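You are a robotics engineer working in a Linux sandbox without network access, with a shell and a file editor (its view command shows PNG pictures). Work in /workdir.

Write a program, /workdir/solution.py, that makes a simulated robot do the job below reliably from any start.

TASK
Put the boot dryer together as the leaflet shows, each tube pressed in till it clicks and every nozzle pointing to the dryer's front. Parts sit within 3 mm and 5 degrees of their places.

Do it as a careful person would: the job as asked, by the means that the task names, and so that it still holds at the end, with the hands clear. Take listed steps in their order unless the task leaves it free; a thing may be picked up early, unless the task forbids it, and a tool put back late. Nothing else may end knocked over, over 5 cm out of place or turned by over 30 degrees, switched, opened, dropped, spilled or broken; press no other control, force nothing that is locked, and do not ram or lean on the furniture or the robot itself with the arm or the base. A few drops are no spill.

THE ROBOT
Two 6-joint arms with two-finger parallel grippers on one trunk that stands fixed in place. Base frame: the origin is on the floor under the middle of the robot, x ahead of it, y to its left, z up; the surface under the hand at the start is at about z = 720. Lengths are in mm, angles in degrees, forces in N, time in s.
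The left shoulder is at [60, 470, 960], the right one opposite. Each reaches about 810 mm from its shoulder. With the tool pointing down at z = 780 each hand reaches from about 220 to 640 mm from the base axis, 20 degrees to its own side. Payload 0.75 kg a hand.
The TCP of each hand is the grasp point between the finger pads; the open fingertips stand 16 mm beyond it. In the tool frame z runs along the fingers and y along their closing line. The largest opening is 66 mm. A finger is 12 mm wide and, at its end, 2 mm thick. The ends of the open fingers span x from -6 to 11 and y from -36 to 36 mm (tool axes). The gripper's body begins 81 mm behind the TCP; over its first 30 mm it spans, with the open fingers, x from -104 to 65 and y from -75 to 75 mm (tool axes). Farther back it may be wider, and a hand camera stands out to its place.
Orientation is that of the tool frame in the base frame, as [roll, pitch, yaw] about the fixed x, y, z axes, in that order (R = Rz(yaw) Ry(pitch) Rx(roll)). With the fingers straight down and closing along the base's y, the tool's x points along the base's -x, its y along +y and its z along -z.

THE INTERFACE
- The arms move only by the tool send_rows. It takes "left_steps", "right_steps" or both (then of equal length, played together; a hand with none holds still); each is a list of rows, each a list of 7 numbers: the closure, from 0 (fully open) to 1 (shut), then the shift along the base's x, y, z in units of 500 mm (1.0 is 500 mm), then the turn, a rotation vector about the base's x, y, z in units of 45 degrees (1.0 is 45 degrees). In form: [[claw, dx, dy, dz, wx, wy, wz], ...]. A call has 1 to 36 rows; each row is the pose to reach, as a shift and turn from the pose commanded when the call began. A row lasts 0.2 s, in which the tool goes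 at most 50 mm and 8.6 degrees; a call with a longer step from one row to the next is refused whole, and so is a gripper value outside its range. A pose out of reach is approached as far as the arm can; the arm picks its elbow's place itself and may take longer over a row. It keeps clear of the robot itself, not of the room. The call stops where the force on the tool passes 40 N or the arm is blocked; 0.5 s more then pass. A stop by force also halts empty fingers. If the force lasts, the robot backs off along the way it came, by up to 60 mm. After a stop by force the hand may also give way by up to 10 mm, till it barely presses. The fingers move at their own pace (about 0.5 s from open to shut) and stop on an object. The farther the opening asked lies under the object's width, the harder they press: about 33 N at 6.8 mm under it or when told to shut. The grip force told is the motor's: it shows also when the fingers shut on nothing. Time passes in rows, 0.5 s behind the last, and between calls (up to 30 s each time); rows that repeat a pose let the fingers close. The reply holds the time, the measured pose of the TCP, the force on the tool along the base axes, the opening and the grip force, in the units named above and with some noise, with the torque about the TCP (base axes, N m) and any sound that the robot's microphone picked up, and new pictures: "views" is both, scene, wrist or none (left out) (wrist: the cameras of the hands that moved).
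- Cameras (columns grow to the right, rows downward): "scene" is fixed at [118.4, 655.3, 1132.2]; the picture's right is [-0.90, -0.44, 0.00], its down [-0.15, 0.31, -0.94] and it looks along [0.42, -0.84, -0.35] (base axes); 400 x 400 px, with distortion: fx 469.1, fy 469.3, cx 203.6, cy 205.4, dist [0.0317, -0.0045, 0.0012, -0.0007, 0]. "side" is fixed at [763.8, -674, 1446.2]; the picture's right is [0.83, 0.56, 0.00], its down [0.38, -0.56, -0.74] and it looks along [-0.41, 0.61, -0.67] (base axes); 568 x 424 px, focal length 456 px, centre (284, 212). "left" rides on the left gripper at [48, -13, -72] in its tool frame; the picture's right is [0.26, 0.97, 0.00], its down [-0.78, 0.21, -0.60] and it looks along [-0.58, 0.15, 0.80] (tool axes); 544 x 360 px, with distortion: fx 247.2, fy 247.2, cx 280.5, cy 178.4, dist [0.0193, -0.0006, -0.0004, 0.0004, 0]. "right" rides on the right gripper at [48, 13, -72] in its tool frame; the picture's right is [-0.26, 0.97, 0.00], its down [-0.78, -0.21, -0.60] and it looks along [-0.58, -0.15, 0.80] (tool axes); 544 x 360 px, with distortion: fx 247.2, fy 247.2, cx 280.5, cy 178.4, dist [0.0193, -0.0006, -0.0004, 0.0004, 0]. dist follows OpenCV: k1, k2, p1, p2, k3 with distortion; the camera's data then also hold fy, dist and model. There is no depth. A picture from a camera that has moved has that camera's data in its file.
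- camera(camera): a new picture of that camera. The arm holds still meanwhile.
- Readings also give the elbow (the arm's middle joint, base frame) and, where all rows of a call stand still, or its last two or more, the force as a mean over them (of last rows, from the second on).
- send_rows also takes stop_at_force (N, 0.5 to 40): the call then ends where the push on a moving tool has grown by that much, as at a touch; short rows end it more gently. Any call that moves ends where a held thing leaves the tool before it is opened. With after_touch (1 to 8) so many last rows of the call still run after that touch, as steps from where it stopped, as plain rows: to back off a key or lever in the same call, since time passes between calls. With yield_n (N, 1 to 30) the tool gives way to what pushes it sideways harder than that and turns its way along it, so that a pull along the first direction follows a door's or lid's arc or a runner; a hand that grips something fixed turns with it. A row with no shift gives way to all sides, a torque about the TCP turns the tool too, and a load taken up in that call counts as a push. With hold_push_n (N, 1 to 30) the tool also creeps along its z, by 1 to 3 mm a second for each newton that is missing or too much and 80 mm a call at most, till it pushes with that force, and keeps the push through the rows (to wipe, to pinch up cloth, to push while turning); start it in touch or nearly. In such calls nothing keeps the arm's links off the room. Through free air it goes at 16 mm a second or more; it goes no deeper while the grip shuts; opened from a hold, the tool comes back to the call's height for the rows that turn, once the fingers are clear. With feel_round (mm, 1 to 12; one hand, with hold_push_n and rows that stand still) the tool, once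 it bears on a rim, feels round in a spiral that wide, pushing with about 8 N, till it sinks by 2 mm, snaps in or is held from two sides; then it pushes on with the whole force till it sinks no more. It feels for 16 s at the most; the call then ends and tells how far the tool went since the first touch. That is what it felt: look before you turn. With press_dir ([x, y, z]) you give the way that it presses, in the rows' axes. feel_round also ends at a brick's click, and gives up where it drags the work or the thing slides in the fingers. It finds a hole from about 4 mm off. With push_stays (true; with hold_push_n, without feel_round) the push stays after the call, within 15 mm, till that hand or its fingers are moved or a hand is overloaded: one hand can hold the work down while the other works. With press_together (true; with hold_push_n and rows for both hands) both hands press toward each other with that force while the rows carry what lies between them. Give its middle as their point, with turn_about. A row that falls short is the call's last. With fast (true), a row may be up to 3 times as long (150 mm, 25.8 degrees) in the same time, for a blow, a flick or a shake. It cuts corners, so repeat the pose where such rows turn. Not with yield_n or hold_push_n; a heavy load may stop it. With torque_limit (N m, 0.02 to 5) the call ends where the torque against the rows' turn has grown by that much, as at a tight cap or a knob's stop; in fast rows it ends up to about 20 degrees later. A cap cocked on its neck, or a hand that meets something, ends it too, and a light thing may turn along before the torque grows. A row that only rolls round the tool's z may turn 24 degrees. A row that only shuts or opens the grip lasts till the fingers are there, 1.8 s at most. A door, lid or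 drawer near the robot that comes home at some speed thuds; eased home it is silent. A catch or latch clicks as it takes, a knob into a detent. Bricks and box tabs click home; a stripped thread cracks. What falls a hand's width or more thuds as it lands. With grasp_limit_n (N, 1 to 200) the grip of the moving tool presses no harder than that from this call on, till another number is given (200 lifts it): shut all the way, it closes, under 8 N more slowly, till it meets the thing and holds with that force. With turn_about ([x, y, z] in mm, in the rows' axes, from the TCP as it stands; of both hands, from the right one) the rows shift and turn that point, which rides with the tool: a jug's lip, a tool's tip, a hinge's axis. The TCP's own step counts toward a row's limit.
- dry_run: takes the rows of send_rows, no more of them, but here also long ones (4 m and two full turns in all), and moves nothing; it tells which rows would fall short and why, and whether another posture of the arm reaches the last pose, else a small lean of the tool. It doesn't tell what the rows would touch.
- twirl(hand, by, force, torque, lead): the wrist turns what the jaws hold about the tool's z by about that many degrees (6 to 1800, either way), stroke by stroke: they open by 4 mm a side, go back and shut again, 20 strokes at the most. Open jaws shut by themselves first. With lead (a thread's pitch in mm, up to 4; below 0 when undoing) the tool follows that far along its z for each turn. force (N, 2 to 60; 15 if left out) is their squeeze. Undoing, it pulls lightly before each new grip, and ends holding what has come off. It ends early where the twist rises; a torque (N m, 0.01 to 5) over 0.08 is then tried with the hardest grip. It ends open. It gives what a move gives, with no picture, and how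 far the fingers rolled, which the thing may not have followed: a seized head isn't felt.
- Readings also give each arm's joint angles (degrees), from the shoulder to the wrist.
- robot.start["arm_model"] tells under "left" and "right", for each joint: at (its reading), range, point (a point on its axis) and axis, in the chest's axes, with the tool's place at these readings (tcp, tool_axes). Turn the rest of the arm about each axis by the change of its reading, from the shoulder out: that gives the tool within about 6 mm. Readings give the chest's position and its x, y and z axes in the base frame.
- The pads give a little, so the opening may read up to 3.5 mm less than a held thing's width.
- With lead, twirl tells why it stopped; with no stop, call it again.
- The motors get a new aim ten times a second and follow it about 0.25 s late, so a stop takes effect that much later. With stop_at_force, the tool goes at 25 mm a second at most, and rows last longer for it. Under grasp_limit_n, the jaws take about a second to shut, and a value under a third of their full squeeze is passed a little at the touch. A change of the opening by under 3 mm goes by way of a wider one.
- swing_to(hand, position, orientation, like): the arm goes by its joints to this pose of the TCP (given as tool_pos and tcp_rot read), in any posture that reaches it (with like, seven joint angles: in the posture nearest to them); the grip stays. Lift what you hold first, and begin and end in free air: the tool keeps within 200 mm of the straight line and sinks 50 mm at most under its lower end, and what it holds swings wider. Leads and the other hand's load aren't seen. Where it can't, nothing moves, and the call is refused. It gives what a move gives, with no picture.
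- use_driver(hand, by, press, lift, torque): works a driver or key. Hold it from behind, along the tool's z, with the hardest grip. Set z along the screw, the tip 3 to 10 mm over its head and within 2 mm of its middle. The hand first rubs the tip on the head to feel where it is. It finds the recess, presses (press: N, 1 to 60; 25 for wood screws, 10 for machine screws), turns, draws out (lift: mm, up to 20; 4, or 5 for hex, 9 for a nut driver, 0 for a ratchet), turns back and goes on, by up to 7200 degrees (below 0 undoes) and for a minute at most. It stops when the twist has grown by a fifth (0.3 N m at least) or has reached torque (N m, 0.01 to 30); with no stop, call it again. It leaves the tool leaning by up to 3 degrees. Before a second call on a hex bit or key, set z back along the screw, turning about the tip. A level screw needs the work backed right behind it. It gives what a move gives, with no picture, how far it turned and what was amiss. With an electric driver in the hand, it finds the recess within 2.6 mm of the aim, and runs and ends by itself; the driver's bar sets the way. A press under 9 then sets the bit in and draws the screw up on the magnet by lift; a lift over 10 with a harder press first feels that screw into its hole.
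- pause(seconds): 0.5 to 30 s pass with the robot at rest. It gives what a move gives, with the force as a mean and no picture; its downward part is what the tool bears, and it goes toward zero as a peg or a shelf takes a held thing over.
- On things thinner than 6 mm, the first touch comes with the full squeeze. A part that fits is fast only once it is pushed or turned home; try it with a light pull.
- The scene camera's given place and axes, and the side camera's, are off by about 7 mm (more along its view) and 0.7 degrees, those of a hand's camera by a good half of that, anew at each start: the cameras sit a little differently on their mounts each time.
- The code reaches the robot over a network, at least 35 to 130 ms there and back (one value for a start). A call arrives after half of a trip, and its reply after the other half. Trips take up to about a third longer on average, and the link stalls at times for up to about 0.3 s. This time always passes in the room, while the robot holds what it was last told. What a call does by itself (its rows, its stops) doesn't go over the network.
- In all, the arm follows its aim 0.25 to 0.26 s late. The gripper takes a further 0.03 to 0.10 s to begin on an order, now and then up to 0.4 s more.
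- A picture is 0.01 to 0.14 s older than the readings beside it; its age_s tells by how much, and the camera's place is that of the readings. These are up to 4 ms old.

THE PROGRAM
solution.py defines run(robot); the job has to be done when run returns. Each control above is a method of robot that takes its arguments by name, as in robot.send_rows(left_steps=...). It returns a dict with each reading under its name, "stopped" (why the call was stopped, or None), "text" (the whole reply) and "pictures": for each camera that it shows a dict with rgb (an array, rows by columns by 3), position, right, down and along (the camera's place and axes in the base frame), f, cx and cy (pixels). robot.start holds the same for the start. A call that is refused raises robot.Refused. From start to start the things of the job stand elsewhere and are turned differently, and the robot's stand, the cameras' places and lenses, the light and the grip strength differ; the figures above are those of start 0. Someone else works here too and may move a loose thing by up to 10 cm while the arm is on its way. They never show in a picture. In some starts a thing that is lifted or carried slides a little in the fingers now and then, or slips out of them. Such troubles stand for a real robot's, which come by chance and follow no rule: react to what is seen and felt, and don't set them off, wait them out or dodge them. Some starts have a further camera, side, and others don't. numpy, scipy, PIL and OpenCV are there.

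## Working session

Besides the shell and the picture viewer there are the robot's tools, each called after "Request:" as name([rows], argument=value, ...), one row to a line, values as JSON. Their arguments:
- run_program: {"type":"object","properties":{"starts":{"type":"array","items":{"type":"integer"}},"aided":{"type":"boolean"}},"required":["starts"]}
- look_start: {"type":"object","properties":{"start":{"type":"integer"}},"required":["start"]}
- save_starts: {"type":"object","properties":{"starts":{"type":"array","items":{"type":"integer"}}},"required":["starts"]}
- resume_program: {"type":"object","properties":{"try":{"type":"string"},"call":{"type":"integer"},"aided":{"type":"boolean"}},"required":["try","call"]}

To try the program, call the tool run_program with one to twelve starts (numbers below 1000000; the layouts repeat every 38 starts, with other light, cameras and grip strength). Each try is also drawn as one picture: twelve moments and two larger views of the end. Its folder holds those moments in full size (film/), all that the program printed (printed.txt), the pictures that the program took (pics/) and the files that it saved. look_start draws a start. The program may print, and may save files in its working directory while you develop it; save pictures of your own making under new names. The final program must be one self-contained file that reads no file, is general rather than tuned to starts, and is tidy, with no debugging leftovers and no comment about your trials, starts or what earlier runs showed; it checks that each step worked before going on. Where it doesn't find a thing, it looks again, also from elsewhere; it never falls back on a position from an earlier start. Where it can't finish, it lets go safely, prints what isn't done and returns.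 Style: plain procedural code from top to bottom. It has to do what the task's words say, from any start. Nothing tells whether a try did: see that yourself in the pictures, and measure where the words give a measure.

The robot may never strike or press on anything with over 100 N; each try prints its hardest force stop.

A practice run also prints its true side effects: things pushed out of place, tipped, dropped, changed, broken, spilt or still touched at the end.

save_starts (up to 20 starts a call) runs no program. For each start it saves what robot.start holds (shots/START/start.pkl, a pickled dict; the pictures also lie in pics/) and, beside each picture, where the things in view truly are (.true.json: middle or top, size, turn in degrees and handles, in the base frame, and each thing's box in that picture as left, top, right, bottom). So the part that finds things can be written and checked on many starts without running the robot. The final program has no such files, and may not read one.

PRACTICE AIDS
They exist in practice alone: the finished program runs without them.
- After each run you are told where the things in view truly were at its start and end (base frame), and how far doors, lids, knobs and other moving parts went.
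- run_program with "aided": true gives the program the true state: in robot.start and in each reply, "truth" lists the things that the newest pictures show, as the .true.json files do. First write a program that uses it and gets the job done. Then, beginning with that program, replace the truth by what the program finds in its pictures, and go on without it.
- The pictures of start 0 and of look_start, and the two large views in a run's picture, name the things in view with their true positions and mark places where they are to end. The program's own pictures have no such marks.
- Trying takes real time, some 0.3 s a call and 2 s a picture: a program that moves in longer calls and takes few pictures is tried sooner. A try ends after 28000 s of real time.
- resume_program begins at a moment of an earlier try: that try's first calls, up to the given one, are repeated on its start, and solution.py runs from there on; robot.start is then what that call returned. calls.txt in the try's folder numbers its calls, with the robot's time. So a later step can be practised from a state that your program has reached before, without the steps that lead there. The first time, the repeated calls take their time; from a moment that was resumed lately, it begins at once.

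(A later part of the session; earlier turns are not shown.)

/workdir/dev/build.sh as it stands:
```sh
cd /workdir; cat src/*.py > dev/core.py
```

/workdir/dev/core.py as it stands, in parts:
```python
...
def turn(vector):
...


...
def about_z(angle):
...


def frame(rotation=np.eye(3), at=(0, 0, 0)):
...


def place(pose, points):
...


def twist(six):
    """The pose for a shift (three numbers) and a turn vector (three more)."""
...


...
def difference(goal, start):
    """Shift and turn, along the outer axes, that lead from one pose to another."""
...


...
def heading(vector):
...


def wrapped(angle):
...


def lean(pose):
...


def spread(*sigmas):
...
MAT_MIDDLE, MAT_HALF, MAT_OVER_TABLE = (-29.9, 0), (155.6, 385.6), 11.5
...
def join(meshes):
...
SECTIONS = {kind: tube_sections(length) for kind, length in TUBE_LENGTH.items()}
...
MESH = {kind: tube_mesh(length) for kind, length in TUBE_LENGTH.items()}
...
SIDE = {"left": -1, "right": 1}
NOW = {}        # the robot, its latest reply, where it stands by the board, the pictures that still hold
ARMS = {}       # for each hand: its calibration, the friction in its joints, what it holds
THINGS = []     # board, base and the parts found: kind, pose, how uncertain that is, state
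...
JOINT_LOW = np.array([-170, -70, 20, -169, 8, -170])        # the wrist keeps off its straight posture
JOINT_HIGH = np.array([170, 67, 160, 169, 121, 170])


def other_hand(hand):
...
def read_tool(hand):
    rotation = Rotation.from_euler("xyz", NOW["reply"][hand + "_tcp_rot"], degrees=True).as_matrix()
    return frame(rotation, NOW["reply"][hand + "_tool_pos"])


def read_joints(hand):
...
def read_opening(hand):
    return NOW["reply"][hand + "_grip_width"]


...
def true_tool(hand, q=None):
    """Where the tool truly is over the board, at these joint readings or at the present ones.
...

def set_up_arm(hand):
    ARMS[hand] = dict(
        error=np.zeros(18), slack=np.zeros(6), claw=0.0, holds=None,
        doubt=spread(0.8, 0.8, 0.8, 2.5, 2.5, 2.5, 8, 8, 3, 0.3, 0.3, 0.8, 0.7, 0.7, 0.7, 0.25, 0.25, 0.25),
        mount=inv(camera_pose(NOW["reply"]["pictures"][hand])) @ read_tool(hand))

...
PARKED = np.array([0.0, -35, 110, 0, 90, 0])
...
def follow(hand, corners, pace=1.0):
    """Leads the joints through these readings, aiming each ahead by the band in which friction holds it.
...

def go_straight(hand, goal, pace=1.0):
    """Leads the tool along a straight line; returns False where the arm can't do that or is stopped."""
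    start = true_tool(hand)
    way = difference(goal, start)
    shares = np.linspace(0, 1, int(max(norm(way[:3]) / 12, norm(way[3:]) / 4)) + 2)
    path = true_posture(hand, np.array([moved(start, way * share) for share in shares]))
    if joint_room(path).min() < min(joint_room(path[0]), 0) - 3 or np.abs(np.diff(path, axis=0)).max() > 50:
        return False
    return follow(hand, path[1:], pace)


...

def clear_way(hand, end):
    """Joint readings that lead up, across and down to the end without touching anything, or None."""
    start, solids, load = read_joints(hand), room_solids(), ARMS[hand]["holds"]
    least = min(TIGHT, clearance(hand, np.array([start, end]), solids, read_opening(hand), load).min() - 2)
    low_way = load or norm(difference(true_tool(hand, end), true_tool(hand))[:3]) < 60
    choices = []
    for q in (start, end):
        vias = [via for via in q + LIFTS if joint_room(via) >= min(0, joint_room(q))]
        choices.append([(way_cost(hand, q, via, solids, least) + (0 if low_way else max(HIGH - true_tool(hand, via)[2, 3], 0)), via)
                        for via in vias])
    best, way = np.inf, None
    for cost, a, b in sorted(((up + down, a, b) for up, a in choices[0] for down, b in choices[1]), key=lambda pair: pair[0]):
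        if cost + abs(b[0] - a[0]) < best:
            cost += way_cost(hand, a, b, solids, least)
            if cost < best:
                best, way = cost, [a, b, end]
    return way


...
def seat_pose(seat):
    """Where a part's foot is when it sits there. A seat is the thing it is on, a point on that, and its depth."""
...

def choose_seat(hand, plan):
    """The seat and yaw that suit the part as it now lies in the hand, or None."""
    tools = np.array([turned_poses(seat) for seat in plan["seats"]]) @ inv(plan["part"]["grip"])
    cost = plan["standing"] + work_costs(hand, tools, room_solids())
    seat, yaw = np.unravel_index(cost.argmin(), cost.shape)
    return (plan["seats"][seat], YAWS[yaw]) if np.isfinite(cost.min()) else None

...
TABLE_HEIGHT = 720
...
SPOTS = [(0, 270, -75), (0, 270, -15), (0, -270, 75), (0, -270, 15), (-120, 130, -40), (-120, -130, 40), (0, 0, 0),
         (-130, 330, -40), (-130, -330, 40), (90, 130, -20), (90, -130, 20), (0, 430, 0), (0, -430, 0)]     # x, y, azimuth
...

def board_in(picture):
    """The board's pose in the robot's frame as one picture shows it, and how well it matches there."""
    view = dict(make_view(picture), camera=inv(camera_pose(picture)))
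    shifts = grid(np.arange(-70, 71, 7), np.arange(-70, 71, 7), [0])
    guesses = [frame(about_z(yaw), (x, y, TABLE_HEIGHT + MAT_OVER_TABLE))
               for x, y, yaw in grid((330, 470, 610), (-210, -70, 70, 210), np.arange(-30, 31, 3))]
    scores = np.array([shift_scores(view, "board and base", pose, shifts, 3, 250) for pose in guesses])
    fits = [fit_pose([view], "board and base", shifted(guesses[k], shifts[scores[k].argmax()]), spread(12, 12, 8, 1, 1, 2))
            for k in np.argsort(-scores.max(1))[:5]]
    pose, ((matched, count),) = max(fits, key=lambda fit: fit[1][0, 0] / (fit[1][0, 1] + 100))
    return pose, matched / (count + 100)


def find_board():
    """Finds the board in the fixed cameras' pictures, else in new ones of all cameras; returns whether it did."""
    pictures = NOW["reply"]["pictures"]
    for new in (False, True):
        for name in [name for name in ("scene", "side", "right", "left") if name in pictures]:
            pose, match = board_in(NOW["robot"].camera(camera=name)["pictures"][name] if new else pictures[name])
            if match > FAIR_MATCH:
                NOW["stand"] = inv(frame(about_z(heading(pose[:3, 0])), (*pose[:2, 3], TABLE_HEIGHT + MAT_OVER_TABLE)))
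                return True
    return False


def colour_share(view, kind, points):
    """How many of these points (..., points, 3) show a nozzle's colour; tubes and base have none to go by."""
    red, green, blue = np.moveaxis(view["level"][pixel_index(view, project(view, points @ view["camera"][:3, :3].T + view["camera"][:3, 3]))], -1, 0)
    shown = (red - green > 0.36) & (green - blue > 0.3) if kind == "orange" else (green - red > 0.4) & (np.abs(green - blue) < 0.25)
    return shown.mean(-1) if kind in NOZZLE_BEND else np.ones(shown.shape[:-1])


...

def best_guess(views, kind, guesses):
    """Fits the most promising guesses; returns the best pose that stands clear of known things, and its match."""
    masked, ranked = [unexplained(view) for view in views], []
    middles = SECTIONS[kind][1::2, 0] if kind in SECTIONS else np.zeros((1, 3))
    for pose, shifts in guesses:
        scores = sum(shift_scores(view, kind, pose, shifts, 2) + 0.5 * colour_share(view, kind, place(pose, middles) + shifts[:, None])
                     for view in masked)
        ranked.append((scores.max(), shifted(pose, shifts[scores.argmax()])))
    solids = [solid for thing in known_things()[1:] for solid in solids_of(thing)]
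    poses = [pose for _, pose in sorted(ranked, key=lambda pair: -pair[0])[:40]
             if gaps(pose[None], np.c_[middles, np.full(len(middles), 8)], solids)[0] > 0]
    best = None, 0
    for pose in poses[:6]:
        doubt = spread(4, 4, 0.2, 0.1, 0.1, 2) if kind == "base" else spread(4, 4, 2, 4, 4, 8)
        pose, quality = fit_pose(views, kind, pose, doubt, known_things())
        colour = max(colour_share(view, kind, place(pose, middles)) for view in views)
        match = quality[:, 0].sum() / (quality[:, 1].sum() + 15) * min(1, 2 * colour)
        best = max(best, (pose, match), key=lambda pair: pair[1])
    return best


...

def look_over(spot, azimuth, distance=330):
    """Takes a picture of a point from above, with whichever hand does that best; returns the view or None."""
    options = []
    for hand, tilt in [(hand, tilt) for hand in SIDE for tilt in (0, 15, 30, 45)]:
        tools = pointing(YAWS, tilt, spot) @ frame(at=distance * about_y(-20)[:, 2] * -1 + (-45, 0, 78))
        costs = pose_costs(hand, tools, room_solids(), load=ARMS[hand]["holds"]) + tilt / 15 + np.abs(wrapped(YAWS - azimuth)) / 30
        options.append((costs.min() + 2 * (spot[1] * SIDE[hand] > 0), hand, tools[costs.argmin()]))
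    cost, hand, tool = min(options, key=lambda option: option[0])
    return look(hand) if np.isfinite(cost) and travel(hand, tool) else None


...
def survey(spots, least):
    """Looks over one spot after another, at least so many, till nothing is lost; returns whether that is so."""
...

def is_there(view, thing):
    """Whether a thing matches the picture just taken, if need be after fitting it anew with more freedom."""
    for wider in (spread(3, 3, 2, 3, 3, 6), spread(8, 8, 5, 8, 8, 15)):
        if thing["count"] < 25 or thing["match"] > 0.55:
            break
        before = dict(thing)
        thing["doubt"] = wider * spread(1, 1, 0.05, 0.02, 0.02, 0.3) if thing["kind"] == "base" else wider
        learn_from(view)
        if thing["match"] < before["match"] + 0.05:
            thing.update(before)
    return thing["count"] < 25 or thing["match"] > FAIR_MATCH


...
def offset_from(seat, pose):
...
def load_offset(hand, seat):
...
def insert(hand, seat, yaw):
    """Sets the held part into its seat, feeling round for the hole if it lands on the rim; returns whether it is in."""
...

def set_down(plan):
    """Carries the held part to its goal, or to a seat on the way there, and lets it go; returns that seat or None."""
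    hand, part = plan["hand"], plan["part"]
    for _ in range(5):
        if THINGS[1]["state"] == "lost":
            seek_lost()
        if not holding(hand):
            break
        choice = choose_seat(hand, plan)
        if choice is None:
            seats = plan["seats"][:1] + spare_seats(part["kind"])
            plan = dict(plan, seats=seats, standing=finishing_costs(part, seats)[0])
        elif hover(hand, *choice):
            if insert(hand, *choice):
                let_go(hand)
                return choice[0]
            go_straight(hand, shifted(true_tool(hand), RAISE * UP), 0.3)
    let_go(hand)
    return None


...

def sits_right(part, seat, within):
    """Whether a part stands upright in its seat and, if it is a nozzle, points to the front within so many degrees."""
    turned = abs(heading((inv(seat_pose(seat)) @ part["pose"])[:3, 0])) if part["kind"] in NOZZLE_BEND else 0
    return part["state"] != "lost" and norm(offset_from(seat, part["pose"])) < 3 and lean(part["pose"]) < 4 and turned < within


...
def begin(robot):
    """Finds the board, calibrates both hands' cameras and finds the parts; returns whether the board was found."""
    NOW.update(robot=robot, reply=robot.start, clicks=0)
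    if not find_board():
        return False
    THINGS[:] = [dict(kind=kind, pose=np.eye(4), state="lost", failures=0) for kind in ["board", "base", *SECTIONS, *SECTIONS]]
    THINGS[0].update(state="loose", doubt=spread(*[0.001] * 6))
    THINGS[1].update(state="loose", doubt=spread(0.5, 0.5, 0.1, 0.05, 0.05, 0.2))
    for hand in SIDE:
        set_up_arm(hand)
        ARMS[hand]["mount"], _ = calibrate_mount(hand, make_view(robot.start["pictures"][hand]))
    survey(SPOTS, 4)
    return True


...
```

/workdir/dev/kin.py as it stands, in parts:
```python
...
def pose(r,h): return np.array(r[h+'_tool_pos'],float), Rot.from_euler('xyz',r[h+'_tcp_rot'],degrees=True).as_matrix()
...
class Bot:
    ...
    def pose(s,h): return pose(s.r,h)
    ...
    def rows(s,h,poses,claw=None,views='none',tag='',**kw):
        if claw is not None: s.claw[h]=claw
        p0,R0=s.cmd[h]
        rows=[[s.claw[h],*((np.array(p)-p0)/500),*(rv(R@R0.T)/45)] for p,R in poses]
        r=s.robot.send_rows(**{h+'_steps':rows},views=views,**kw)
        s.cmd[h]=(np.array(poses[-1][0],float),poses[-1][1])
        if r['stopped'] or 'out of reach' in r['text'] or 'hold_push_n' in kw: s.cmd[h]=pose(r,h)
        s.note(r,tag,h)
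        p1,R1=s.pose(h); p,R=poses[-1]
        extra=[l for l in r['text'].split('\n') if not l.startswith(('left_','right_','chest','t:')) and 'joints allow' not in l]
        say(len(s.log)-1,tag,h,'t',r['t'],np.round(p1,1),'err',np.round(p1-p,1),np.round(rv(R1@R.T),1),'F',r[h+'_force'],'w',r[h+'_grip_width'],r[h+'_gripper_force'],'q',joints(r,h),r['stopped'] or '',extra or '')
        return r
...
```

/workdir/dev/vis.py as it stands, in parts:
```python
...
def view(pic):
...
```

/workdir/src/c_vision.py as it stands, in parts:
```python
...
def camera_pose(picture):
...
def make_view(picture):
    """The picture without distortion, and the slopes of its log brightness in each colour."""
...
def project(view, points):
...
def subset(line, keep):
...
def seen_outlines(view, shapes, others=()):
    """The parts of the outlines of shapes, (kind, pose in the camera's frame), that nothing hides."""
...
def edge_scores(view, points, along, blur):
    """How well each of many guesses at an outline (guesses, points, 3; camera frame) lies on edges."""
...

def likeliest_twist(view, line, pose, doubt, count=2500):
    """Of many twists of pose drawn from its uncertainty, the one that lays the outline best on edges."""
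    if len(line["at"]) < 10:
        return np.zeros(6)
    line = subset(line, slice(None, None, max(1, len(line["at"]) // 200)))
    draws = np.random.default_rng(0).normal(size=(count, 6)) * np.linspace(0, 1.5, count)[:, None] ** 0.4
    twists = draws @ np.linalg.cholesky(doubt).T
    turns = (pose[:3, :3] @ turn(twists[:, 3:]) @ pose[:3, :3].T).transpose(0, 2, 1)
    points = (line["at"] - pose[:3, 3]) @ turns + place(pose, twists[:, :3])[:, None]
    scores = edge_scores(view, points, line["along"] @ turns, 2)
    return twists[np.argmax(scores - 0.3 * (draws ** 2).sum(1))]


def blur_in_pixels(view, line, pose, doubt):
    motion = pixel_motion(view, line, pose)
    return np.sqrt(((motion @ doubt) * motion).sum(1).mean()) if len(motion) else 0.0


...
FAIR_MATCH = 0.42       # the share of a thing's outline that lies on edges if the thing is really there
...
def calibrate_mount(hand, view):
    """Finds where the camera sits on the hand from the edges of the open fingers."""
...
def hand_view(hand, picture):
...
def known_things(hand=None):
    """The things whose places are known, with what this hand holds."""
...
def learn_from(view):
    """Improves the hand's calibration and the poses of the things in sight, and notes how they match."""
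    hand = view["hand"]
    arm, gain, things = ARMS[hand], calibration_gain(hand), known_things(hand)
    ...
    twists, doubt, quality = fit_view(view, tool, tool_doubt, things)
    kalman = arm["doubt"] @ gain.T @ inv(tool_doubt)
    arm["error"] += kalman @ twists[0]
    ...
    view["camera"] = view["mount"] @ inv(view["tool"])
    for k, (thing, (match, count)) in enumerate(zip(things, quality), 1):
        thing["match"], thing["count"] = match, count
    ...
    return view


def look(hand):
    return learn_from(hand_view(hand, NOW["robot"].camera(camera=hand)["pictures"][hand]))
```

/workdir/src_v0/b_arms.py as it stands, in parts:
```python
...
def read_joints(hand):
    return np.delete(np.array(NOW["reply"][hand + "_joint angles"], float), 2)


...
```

View /workdir/v/m1.jpg

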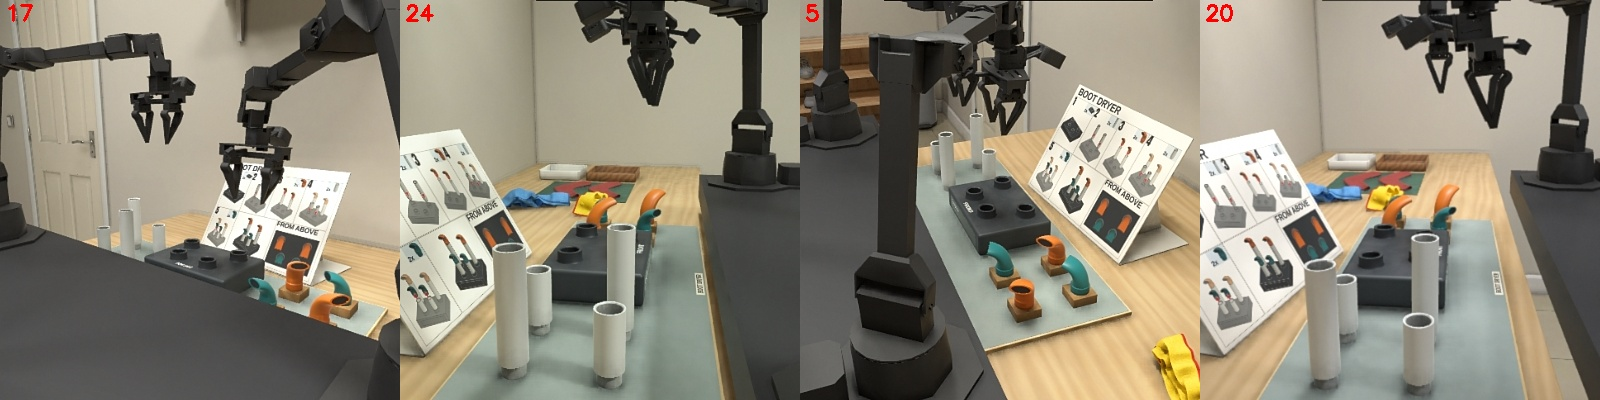

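```bash
cd /workdir; python - <<'EOF'
s=open('src/c_vision.py').read()
old=s[s.index('def likeliest_twist'):s.index('def blur_in_pixels')]
new='''def likeliest_twist(view, line, pose, doubt):
    """Of many twists of pose drawn from its uncertainty, the one that lays the outline best on edges.

    Each round draws more narrowly round the best twists of the round before.
    """
    if len(line["at"]) < 10:
        return np.zeros(6)
    line, random = subset(line, slice(None, None, len(line["at"]) // 200 + 1)), np.random.default_rng(0)
    rounds = [(5000, 1.2, 5), (2500, 0.3, 3), (2500, 0.15, 2)] if blur_in_pixels(view, line, pose, doubt) > 8 else [(2500, 1.2, 2)]
    best = np.zeros((1, 6))
    for count, width, blur in rounds:
        draws = best[np.arange(count) % len(best)] + width * random.normal(size=(count, 6)) * np.linspace(0, 1.5, count)[:, None] ** 0.4
        twists = draws @ np.linalg.cholesky(doubt).T
        turns = (pose[:3, :3] @ turn(twists[:, 3:]) @ pose[:3, :3].T).transpose(0, 2, 1)
        points = (line["at"] - pose[:3, 3]) @ turns + place(pose, twists[:, :3])[:, None]
        best = draws[np.argsort(0.3 * (draws ** 2).sum(1) - edge_scores(view, points, line["along"] @ turns, blur))[:20]]
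    return np.linalg.cholesky(doubt) @ best[0]


'''
s=s.replace(old,new)
old=s[s.index('    kalman = arm'):s.index('    for k, (thing, (match, count))')]
new='''    standing = np.array([pair for pair, thing in zip(quality, things) if thing is not arm["holds"]])
    view["sure"] = standing.prod(1).sum() >= FAIR_MATCH * standing[:, 1].sum()
    view["tool"] = tool @ twist(twists[0] * view["sure"])
    view["camera"] = view["mount"] @ inv(view["tool"])
    if view["sure"]:
        kalman = arm["doubt"] @ gain.T @ inv(tool_doubt)
        arm["error"] += kalman @ twists[0]
        arm["doubt"] = arm["doubt"] - kalman @ (tool_doubt - doubt[:6, :6]) @ kalman.T
'''
s=s.replace(old,new)
open('src/c_vision.py','w').write(s)
s=open('src/b_arms.py').read()
s=s.replace("8, 8, 3, 0.3, 0.3, 0.8, 0.7","20, 20, 4, 0.3, 0.3, 1.5, 0.7")
open('src/b_arms.py','w').write(s)
EOF
sh dev/build.sh
cat > tools/lock_test.py <<'EOF'
import sys,pickle,json,time;sys.path.insert(0,'/workdir/dev')
from core import *
np.set_printoptions(suppress=True,precision=0,linewidth=220)
for s in map(int,sys.argv[1:]):
    d=pickle.load(open(f'shots/{s}/start.pkl','rb'));b=[t for t in json.load(open(f'shots/{s}/pics/000_scene.true.json'))['things'] if t['name']=='boot dryer base'][0]['centre'];o=''
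    NOW['reply']=d
    for h in SIDE:
        set_up_arm(h);m,_=calibrate_mount(h,make_view(d['pictures'][h]));res=[]
        for e in ((0,0,0),(35,-25,1),(-30,50,-1),(-25,-30,3)):
            set_up_arm(h);ARMS[h]['mount']=m
            NOW['stand']=inv(frame(about_z(e[2]),(b[0]+e[0],b[1]+e[1],731.5)))
            THINGS[:]=[dict(kind='board',pose=np.eye(4),state='loose',doubt=spread(*[.001]*6)),dict(kind='base',pose=np.eye(4),state='loose',doubt=spread(.5,.5,.1,.05,.05,.2))]
            v=learn_from(hand_view(h,d['pictures'][h]));res.append((v['tool'][:3,3],v['sure'],THINGS[0]['match'],THINGS[1]['match']))
        o+=f" | {h[0]} n{THINGS[0]['count']+THINGS[1]['count']:4d} "+' '.join(f"{norm(p-res[0][0]):3.0f}{'+' if su else '?'}{a:.1f},{c:.1f}" for p,su,a,c in res)
    print(f'{s:2d}',o,flush=True)
EOF
export OMP_NUM_THREADS=1 OPENBLAS_NUM_THREADS=1; (python tools/lock_test.py $(seq 0 2 37) > v/p1.txt & python tools/lock_test.py $(seq 1 2 37) > v/p2.txt; wait); cat v/p1.txt v/p2.txt | sed 's/0\.//g'
```

```text
 0  | l n 313   0+7,8   0+7,8   0+7,8   4+6,7 | r n 533   0+6,8   3+8,9   3+8,9   1+6,8
 2  | l n 584   0+7,8   0+7,8   0+7,8   0+7,8 | r n 582   0+7,7   0+7,7  10+6,5   2+7,8
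 4  | l n 329   0+7,8   0+7,8   0+7,8   1+7,8 | r n 484   0+7,8   0+7,8   0+7,8   0+7,8
 6  | l n   6   0+7,0  45?2,0  33+1.0,0  78?1,0 | r n 556   0+7,8   0+7,8   0+7,8   6+6,7
 8  | l n 288   0+7,8   0+7,8   0+7,8   1+7,8 | r n 498   0+6,8   1+6,8   7+6,7   0+6,8
10  | l n 404   0+6,7   1+7,7   2+7,7   6+7,7 | r n 500   0+7,8   1+7,8   0+7,8   0+7,8
12  | l n 537   0+7,8   0+7,8   0+7,8   0+7,8 | r n 634   0+6,8   0+6,8   0+6,8   0+6,8
14  | l n 229   0+8,8   0+8,8   1+8,8   1+8,8 | r n 561   0+7,8   0+6,8   0+7,8   0+7,8
16  | l n 151   0+7,8   0+7,8   1+7,7   0+7,8 | r n 543   0+7,9   1+7,9   1+7,8   0+7,9
18  | l n  48   0+1.0,0  17+1.0,0  28+1.0,0  64+9,0 | r n 468   0+7,7   0+7,7   1+7,7   0+6,7
20  | l n 355   0+8,8   0+8,8   0+8,8   4+7,8 | r n 658   0+6,7   0+6,8   0+6,7   0+6,7
22  | l n 340   0+8,8   0+8,7   0+8,8   0+8,8 | r n 565   0+7,8   0+7,8   5+7,7   0+7,8
24  | l n 552   0+7,8   0+7,8   0+7,8   0+7,8 | r n 664   0+7,8   0+7,8   0+7,8   0+7,8
26  | l n 331   0+7,8   1+6,8   0+7,8   1+6,8 | r n 645   0+6,8   0+6,8   0+6,8   0+6,8
28  | l n 252   0+8,7  45?4,1   2+8,7   1+8,7 | r n 513   0+8,7   1+8,7   1+8,8   1+8,7
30  | l n 297   0+8,7   1+8,7   1+8,7   6+6,7 | r n 536   0+7,7   0+6,7   1+7,7   9+6,6
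32  | l n 429   0+7,8   0+7,8   0+7,8   0+7,8 | r n 643   0+6,7   0+6,7   0+6,7   0+6,7
34  | l n 386   0+9,8   0+9,8   0+9,8   0+9,8 | r n 590   0+8,8   0+8,9   0+8,9   0+8,8
36  | l n 360   0+7,8   0+8,8   0+7,8   0+7,8 | r n 194   0+7,1.0   4+7,1.0  21+7,7   5+7,1.0
 1  | l n 199   0+7,8   7+7,7   0+7,8   1+7,8 | r n 444   0+8,8   6+7,6   1+8,8   7+7,6
 3  | l n 389   0+7,7   5+8,8   5+8,8   0+7,7 | r n 688   0+7,8   0+7,8   0+7,8   0+7,8
 5  | l n 561   0+8,8   0+8,8   0+8,8   0+8,8 | r n 668   0+7,8   0+7,8   0+7,8   0+7,8
 7  | l n 326   0+8,8   0+7,8   1+8,8   4+7,8 | r n 505   0+7,8   1+7,8   6+7,8   1+7,8
 9  | l n 390   0+7,8   0+7,8   0+7,8   1+7,8 | r n 705   0+7,8   0+7,8   0+7,8   0+7,8
11  | l n 252   0+8,8   0+8,8   0+8,8  45?1,6 | r n 561   0+6,7   0+7,8   2+7,7   0+7,8
13  | l n 183   0+8,7   0+8,7   1+8,8   1+8,7 | r n 630   0+6,8   0+6,8   0+6,8   0+6,8
15  | l n 226   0+6,7   0+6,8   1+6,7   1+6,7 | r n 536   0+7,8   1+8,8   6+7,8   7+7,8
17  | l n 593   0+7,8   0+7,8   0+7,8   0+7,8 | r n 458   0+7,8   0+7,8   4+7,6   0+7,8
19  | l n 489   0+7,8   0+7,9   0+7,8   0+7,8 | r n 613   0+6,7   1+6,7   0+6,7   0+6,7
21  | l n 398   0+8,8   0+8,8   0+8,8   1+8,8 | r n 437   0+7,8   0+7,8   1+7,8   1+7,8
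23  | l n 275   0+8,6   9+9,8   8+9,8   7+7,8 | r n 454   0+7,8   0+7,8   0+7,8   0+7,8
25  | l n 295   0+7,8   0+7,8   0+7,8   4+6,8 | r n 669   0+6,8   0+6,8   0+6,8   0+6,8
27  | l n 532   0+7,8   0+7,8   0+7,8   0+7,8 | r n 533   0+7,7   0+7,7   8+7,5   0+7,7
29  | l n 326   0+7,7   2+7,7   1+7,7   1+7,7 | r n 538   0+6,8   0+7,8   3+6,7   1+7,8
31  | l n 294   0+6,7   5+6,7   1+6,7   1+6,7 | r n 446   0+7,8   0+7,8   6+6,7   6+6,7
33  | l n 243   0+9,8   0+9,8   0+9,8   1+9,8 | r n 515   0+7,8   0+7,8   0+7,8   0+7,8
35  | l n 317   0+8,8   0+8,8   1+8,8   1+8,8 | r n 562   0+6,8   0+6,8   2+5,8   0+6,8
37  | l n 284   0+5,7   0+5,7   2+5,7   2+5,7 | r n 539   0+7,7   0+7,7   2+7,7   0+7,7
```

```bash
cd /workdir; python - <<'EOF'
s=open('src/c_vision.py').read()
s=s.replace('''        arm["doubt"] = arm["doubt"] - kalman @ (tool_doubt - doubt[:6, :6]) @ kalman.T
''','''        arm["looks"] += 1
        arm["doubt"] = arm["doubt"] - kalman @ (tool_doubt - doubt[:6, :6]) @ kalman.T + ARM_DOUBT * 0.2 ** arm["looks"]
''')
s=s.replace('''def look(hand):
    return learn_from(hand_view(hand, NOW["robot"].camera(camera=hand)["pictures"][hand]))
''','''def look(hand):
    """Takes a picture with the hand's camera and learns from it; the first ones, far off the guess, are fitted twice."""
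    NOW["reply"] = NOW["robot"].camera(camera=hand)
    view = learn_from(hand_view(hand, NOW["reply"]["pictures"][hand]))
    return learn_from(view) if ARMS[hand]["looks"] < 4 else view
''')
open('src/c_vision.py','w').write(s)
s=open('src/b_arms.py').read()
old=s[s.index('def set_up_arm'):]
new='''def set_up_arm(hand):
    ARMS[hand] = dict(error=np.zeros(18), doubt=ARM_DOUBT, looks=0, slack=np.zeros(6), claw=0.0, holds=None,
                      mount=inv(camera_pose(NOW["reply"]["pictures"][hand])) @ read_tool(hand))
'''
s=s.replace(old,new)
s=s.replace('''JOINT_HIGH = np.array([170, 67, 160, 169, 121, 170])
''','''JOINT_HIGH = np.array([170, 67, 160, 169, 121, 170])
ARM_DOUBT = spread(0.8, 0.8, 0.8, 2.5, 2.5, 2.5, 20, 20, 4, 0.3, 0.3, 1.5, 0.7, 0.7, 0.7, 0.25, 0.25, 0.25)
''')
open('src/b_arms.py','w').write(s)
s=open('src/g_find.py').read()
old=s[s.index('def find_board'):s.index('def colour_share')]
new='''def find_board():
    """Finds the board with one camera after another, then again with the hands raised; returns whether it did."""
    pictures = NOW["reply"]["pictures"]
    for swivel in (None, 30, 55):
        if swivel:
            for hand in SIDE:
                follow(hand, [np.r_[read_joints(hand)[0], PARKED[1:]], PARKED])
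            follow("right", [PARKED + (swivel, 15, 0, 0, -15, 0)])
            pictures = {name: NOW["robot"].camera(camera=name)["pictures"][name] for name in pictures}
        for name in [name for name in ("side", "scene", "right", "left") if name in pictures]:
            pose, match = board_in(pictures[name])
            if match > 0.45:
                NOW["stand"] = inv(frame(about_z(heading(pose[:3, 0])), (*pose[:2, 3], TABLE_HEIGHT + MAT_OVER_TABLE)))
                return True
    return False


'''
s=s.replace(old,new)
open('src/g_find.py','w').write(s)
s=open('src/h_job.py').read()
old=s[s.index('    NOW.update(robot=robot'):s.index('    survey(SPOTS, 4)')]
new='''    NOW.update(robot=robot, reply=robot.start, clicks=0)
    for hand in SIDE:
        set_up_arm(hand)
        ARMS[hand]["mount"], _ = calibrate_mount(hand, make_view(robot.start["pictures"][hand]))
    if not find_board():
        return False
    THINGS[:] = [dict(kind=kind, pose=np.eye(4), state="lost", failures=0) for kind in ["board", "base", *SECTIONS, *SECTIONS]]
    THINGS[0].update(state="loose", doubt=spread(*[0.001] * 6))
    THINGS[1].update(state="loose", doubt=spread(0.5, 0.5, 0.1, 0.05, 0.05, 0.2))
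'''
s=s.replace(old,new)
open('src/h_job.py','w').write(s)
EOF
cat > dev/harness.py <<'EOF'
"""Dev only: logs every call, picture and step of a run."""
import pickle,time,copy,traceback,numpy as np,cv2
T0=time.process_time();np.set_printoptions(suppress=True,linewidth=250,formatter=dict(float=lambda x:f'{x:.1f}'))
def say(*a):
    with open('dbg.txt','a') as f: print(*[round(x,2)+0. if isinstance(x,float) else x for x in a],file=f)
class Spy:
    def __init__(s,robot): s.robot=robot;s.start=robot.start;s.Refused=robot.Refused;s.n=0;s.truth=robot.start.get('truth');s.board=None;s.note()
    def note(s):
        for t in s.truth or []:
            if 'board' in t['name']: s.board=np.array([t['centre'][0]+30,t['centre'][1],731.5])
    def __getattr__(s,name):
        def call(**kw):
            r=getattr(s.robot,name)(**kw);s.n+=1;s.truth=r.get('truth',s.truth);s.note()
            h='left' if 'left_steps' in kw or kw.get('hand')=='left' else 'right'
            if name!='camera' and 't' in r:
                extra=[l for l in r['text'].split('\n') if not l.startswith(('left_','right_','chest','t:')) and 'joints allow' not in l]
                say(f'    #{s.n} mv',h[0],r['t'],len(kw.get(h+'_steps',[])),np.array(r[h+'_tool_pos']),'F',np.array(r[h+'_force']),'w',r[h+'_grip_width'],'q',np.round(np.delete(r[h+'_joint angles'],2)).astype(int),{k:v for k,v in kw.items() if 'steps' not in k} or '',('!! '+str(extra)) if extra else '')
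            return r
        return call
def pose_of(S,t):
    if t['state']!='held': return t['pose']
    h=[h for h in S.SIDE if S.ARMS[h]['holds'] is t][0];return S.true_tool(h)@t['grip']
def err(S,spy,t):
    c=[u for u in spy.truth or [] if t['kind'] in u['name']]
    if not c or spy.board is None or t['kind']=='board': return ''
    P=S.MESH[t['kind']]['points'];pose=pose_of(S,t);m=S.place(pose,(P.min(0)+P.max(0))/2*(1 if t['kind']!='base' else 0)+(0 if t['kind']!='base' else np.array([0,0,37.5])))
    u=min(c,key=lambda u:S.norm(u['centre']-spy.board-m));d=m-(u['centre']-spy.board)
    y=S.wrapped(S.heading(pose[:3,0])-u['yaw']-90)
    return '('+','.join(f'{x:.0f}' for x in d)+(f' y{y:.1f}' if t['kind'] not in S.TUBE_LENGTH else '')+(f" t{S.lean(pose):.0f}/{u['tilt']:.0f}" if u['tilt'] or S.lean(pose)>1 else '')+')'
def overlay(S,view,name):
    arm=S.ARMS[view['hand']];things=S.known_things(view['hand'])
    lines=S.seen_outlines(view,[(t['kind'],view['mount']@t['grip'] if t is arm['holds'] else view['camera']@t['pose']) for t in things])
    s=1.5;im=cv2.resize(view['rgb'][:,:,::-1],None,fx=s,fy=s,interpolation=cv2.INTER_CUBIC)
    for l in lines:
        for p in S.project(view,l['at']): cv2.circle(im,tuple(int(x) for x in np.round((p+.5)*s-.5)),0,(255,0,255),-1)
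    cv2.putText(im,name,(5,530),0,.7,(0,255,0),2);cv2.imwrite(f'ov_{name}.jpg',im,[1,88])
def brief(S,x):
    if isinstance(x,dict):
        if 'kind' in x: return f"{x['kind']}@{x['pose'][:3,3]}"
        if 'clicks' in x: return f"seat{S.seat_pose(x)[:3,3]}"
        if 'tool' in x and 'part' in x:
            T=x['tool'];return f"plan({x['cost']:.1f} {x['hand']} {brief(S,x['part'])} h{T[2,3]:.0f} t{180-S.lean(T):.0f} rel{S.heading(T[:3,2]-T[:3,0]):.0f})"
        return 'view'
    if isinstance(x,(tuple,list)): return '['+' '.join(brief(S,y) for y in x[:2])+']'
    if isinstance(x,np.ndarray) and x.shape==(4,4): return f'{x[:3,3]}y{S.heading(x[:3,0]):.0f}t{S.lean(x):.0f}'
    if isinstance(x,float): return f'{x:.2f}'
    return str(x)
def watch(S,robot):
    spy=Spy(robot);learn=S.learn_from
    def learn2(view):
        h=view['hand'];t0=S.true_tool(h)
        pickle.dump(dict(view={k:v for k,v in view.items() if k not in('level','slopes','maps','blind','holds','rgb')},jpg=cv2.imencode('.png',view['rgb'])[1],blind=np.packbits(view['blind']),THINGS=S.THINGS,ARMS=S.ARMS,stand=S.NOW['stand'],reply={k:v for k,v in S.NOW['reply'].items() if k!='pictures'},board=spy.board,truth=spy.truth),open(f'st_{spy.n:03d}.pkl','wb'))
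        v=learn(view);overlay(S,view,f'{spy.n:03d}')
        say(f'   #{spy.n} look',h[0],'' if v['sure'] else 'UNSURE',S.difference(view['tool'],t0),' '.join(f"{t['kind'][:2]}{'*' if t['state']=='held' else ''}:{t['match']:.2f}/{t['count']}"+(err(S,spy,t) if t['count']>60 else '') for t in S.known_things(h) if t.get('count',0)>15))
        return v
    S.learn_from=learn2
    def wrap(name,before):
        f=getattr(S,name)
        def g(*a,**k):
            args=' '.join(brief(S,x) for x in a if not isinstance(x,(Spy,list)))
            if before: say('>',name,args,'cpu',round(time.process_time()-T0))
            r=f(*a,**k)
            if not before or name in('fill','survey'): say(' <',name,args,'=',brief(S,r),(S.load_offset(a[0],a[1]) if name in('hover','lower','insert') and S.ARMS[a[0]]['holds'] else ''),(S.offset_from(a[1],a[0]['pose']),round(S.heading(a[0]['pose'][:3,0]),1),round(S.lean(a[0]['pose']),1)) if name=='sits_right' else '')
            return r
        setattr(S,name,g)
    for n in ('fill','take','set_down','survey','let_go','look_over'): wrap(n,True)
    for n in ('board_in','best_guess','choose_seat','hover','lower','insert','sits_right'): wrap(n,False)
    for n in ('travel','go_straight','settle','is_there','clear_way'):
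        def wrap2(n=n,f=getattr(S,n)):
            def g(*a,**k):
                r=f(*a,**k)
                if r is None or (isinstance(r,(bool,np.bool_)) and not r): say(' !! FAILED',n,' '.join(brief(S,x) for x in a))
                return r
            setattr(S,n,g)
        wrap2()
    return spy
def main(S,robot):
    try: S.run(watch(S,robot))
    except Exception: say(traceback.format_exc());raise
    finally: say('END cpu',round(time.process_time()-T0))
EOF
cat > solution.py <<'EOF'
import sys;sys.path.insert(0,'/workdir/dev')
import core,harness
def run(robot): harness.main(core,robot)
EOF
sh dev/build.sh; python - <<'EOF'
import pickle
d=pickle.load(open('shots/0/start.pkl','rb'));print(d.keys())
EOF
grep -n "camera" runs/011_start15/calls.txt | head -3; python -c "
import sys;sys.path.insert(0,'dev');import core"
```

```text
dict_keys(['stopped', 'text', 't', 'left_tool_pos', 'left_tcp_rot', 'left_force', 'left_ft_torque', 'left_grip_width', 'left_gripper_force', 'left_joint angles', 'left_elbow', 'right_tool_pos', 'right_tcp_rot', 'right_force', 'right_ft_torque', 'right_grip_width', 'right_gripper_force', 'right_joint angles', 'right_elbow', 'chest position', 'chest axes', 'pictures', 'arm_model'])
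2:2 5.9 s camera
4:4 8.3 s camera
6:6 15.6 s camera
```

```bash
cd /workdir; sed -i 's/    NOW\["reply"\] = NOW\["robot"\].camera(camera=hand)/    NOW["reply"] = {**NOW["reply"], **NOW["robot"].camera(camera=hand)}/' src/c_vision.py; sh dev/build.sh
```

```text
(no output)
```

Request:
run_program(starts=[4], aided=true)

```text
start 4: the program ran to its end; ended at 813 s after 213 calls; force stops 0; side effects: none; picture: runs/012_start4/film.png
truly, at the start (base frame, mm): orange nozzle middle [511.0, -205.0, 781.0], turned -55.0 degrees; orange nozzle middle [402.0, -315.0, 781.0], turned -30.0 degrees; teal nozzle middle [520.0, -294.0, 774.0], turned -140.0 degrees; teal nozzle middle [403.0, -192.0, 774.0], turned -115.0 degrees; long dryer tube middle [525.0, 340.0, 809.0], turned -90.0 degrees; long dryer tube middle [410.0, 235.0, 809.0], turned -90.0 degrees; short dryer tube middle [525.0, 235.0, 777.0], turned -90.0 degrees; short dryer tube middle [410.0, 340.0, 777.0], turned -90.0 degrees; boot dryer base middle [470.0, 20.0, 769.0], turned -90.0 degrees; boot dryer work board middle [440.0, 20.0, 735.0], turned -90.0 degrees
truly, at the end (base frame, mm): orange nozzle middle [510.0, -204.0, 781.0], turned -54.0 degrees; orange nozzle middle [402.0, -315.0, 781.0], turned -30.0 degrees; teal nozzle middle [520.0, -294.0, 774.0], turned -140.0 degrees; teal nozzle middle [403.0, -192.0, 774.0], turned -115.0 degrees; long dryer tube middle [591.0, -161.0, 749.0], turned -119.0 degrees; long dryer tube middle [512.0, -55.0, 869.0], turned -141.0 degrees; short dryer tube middle [525.0, 235.0, 777.0], turned -90.0 degrees; short dryer tube middle [410.0, 340.0, 777.0], turned -90.0 degrees
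Not done: long
```

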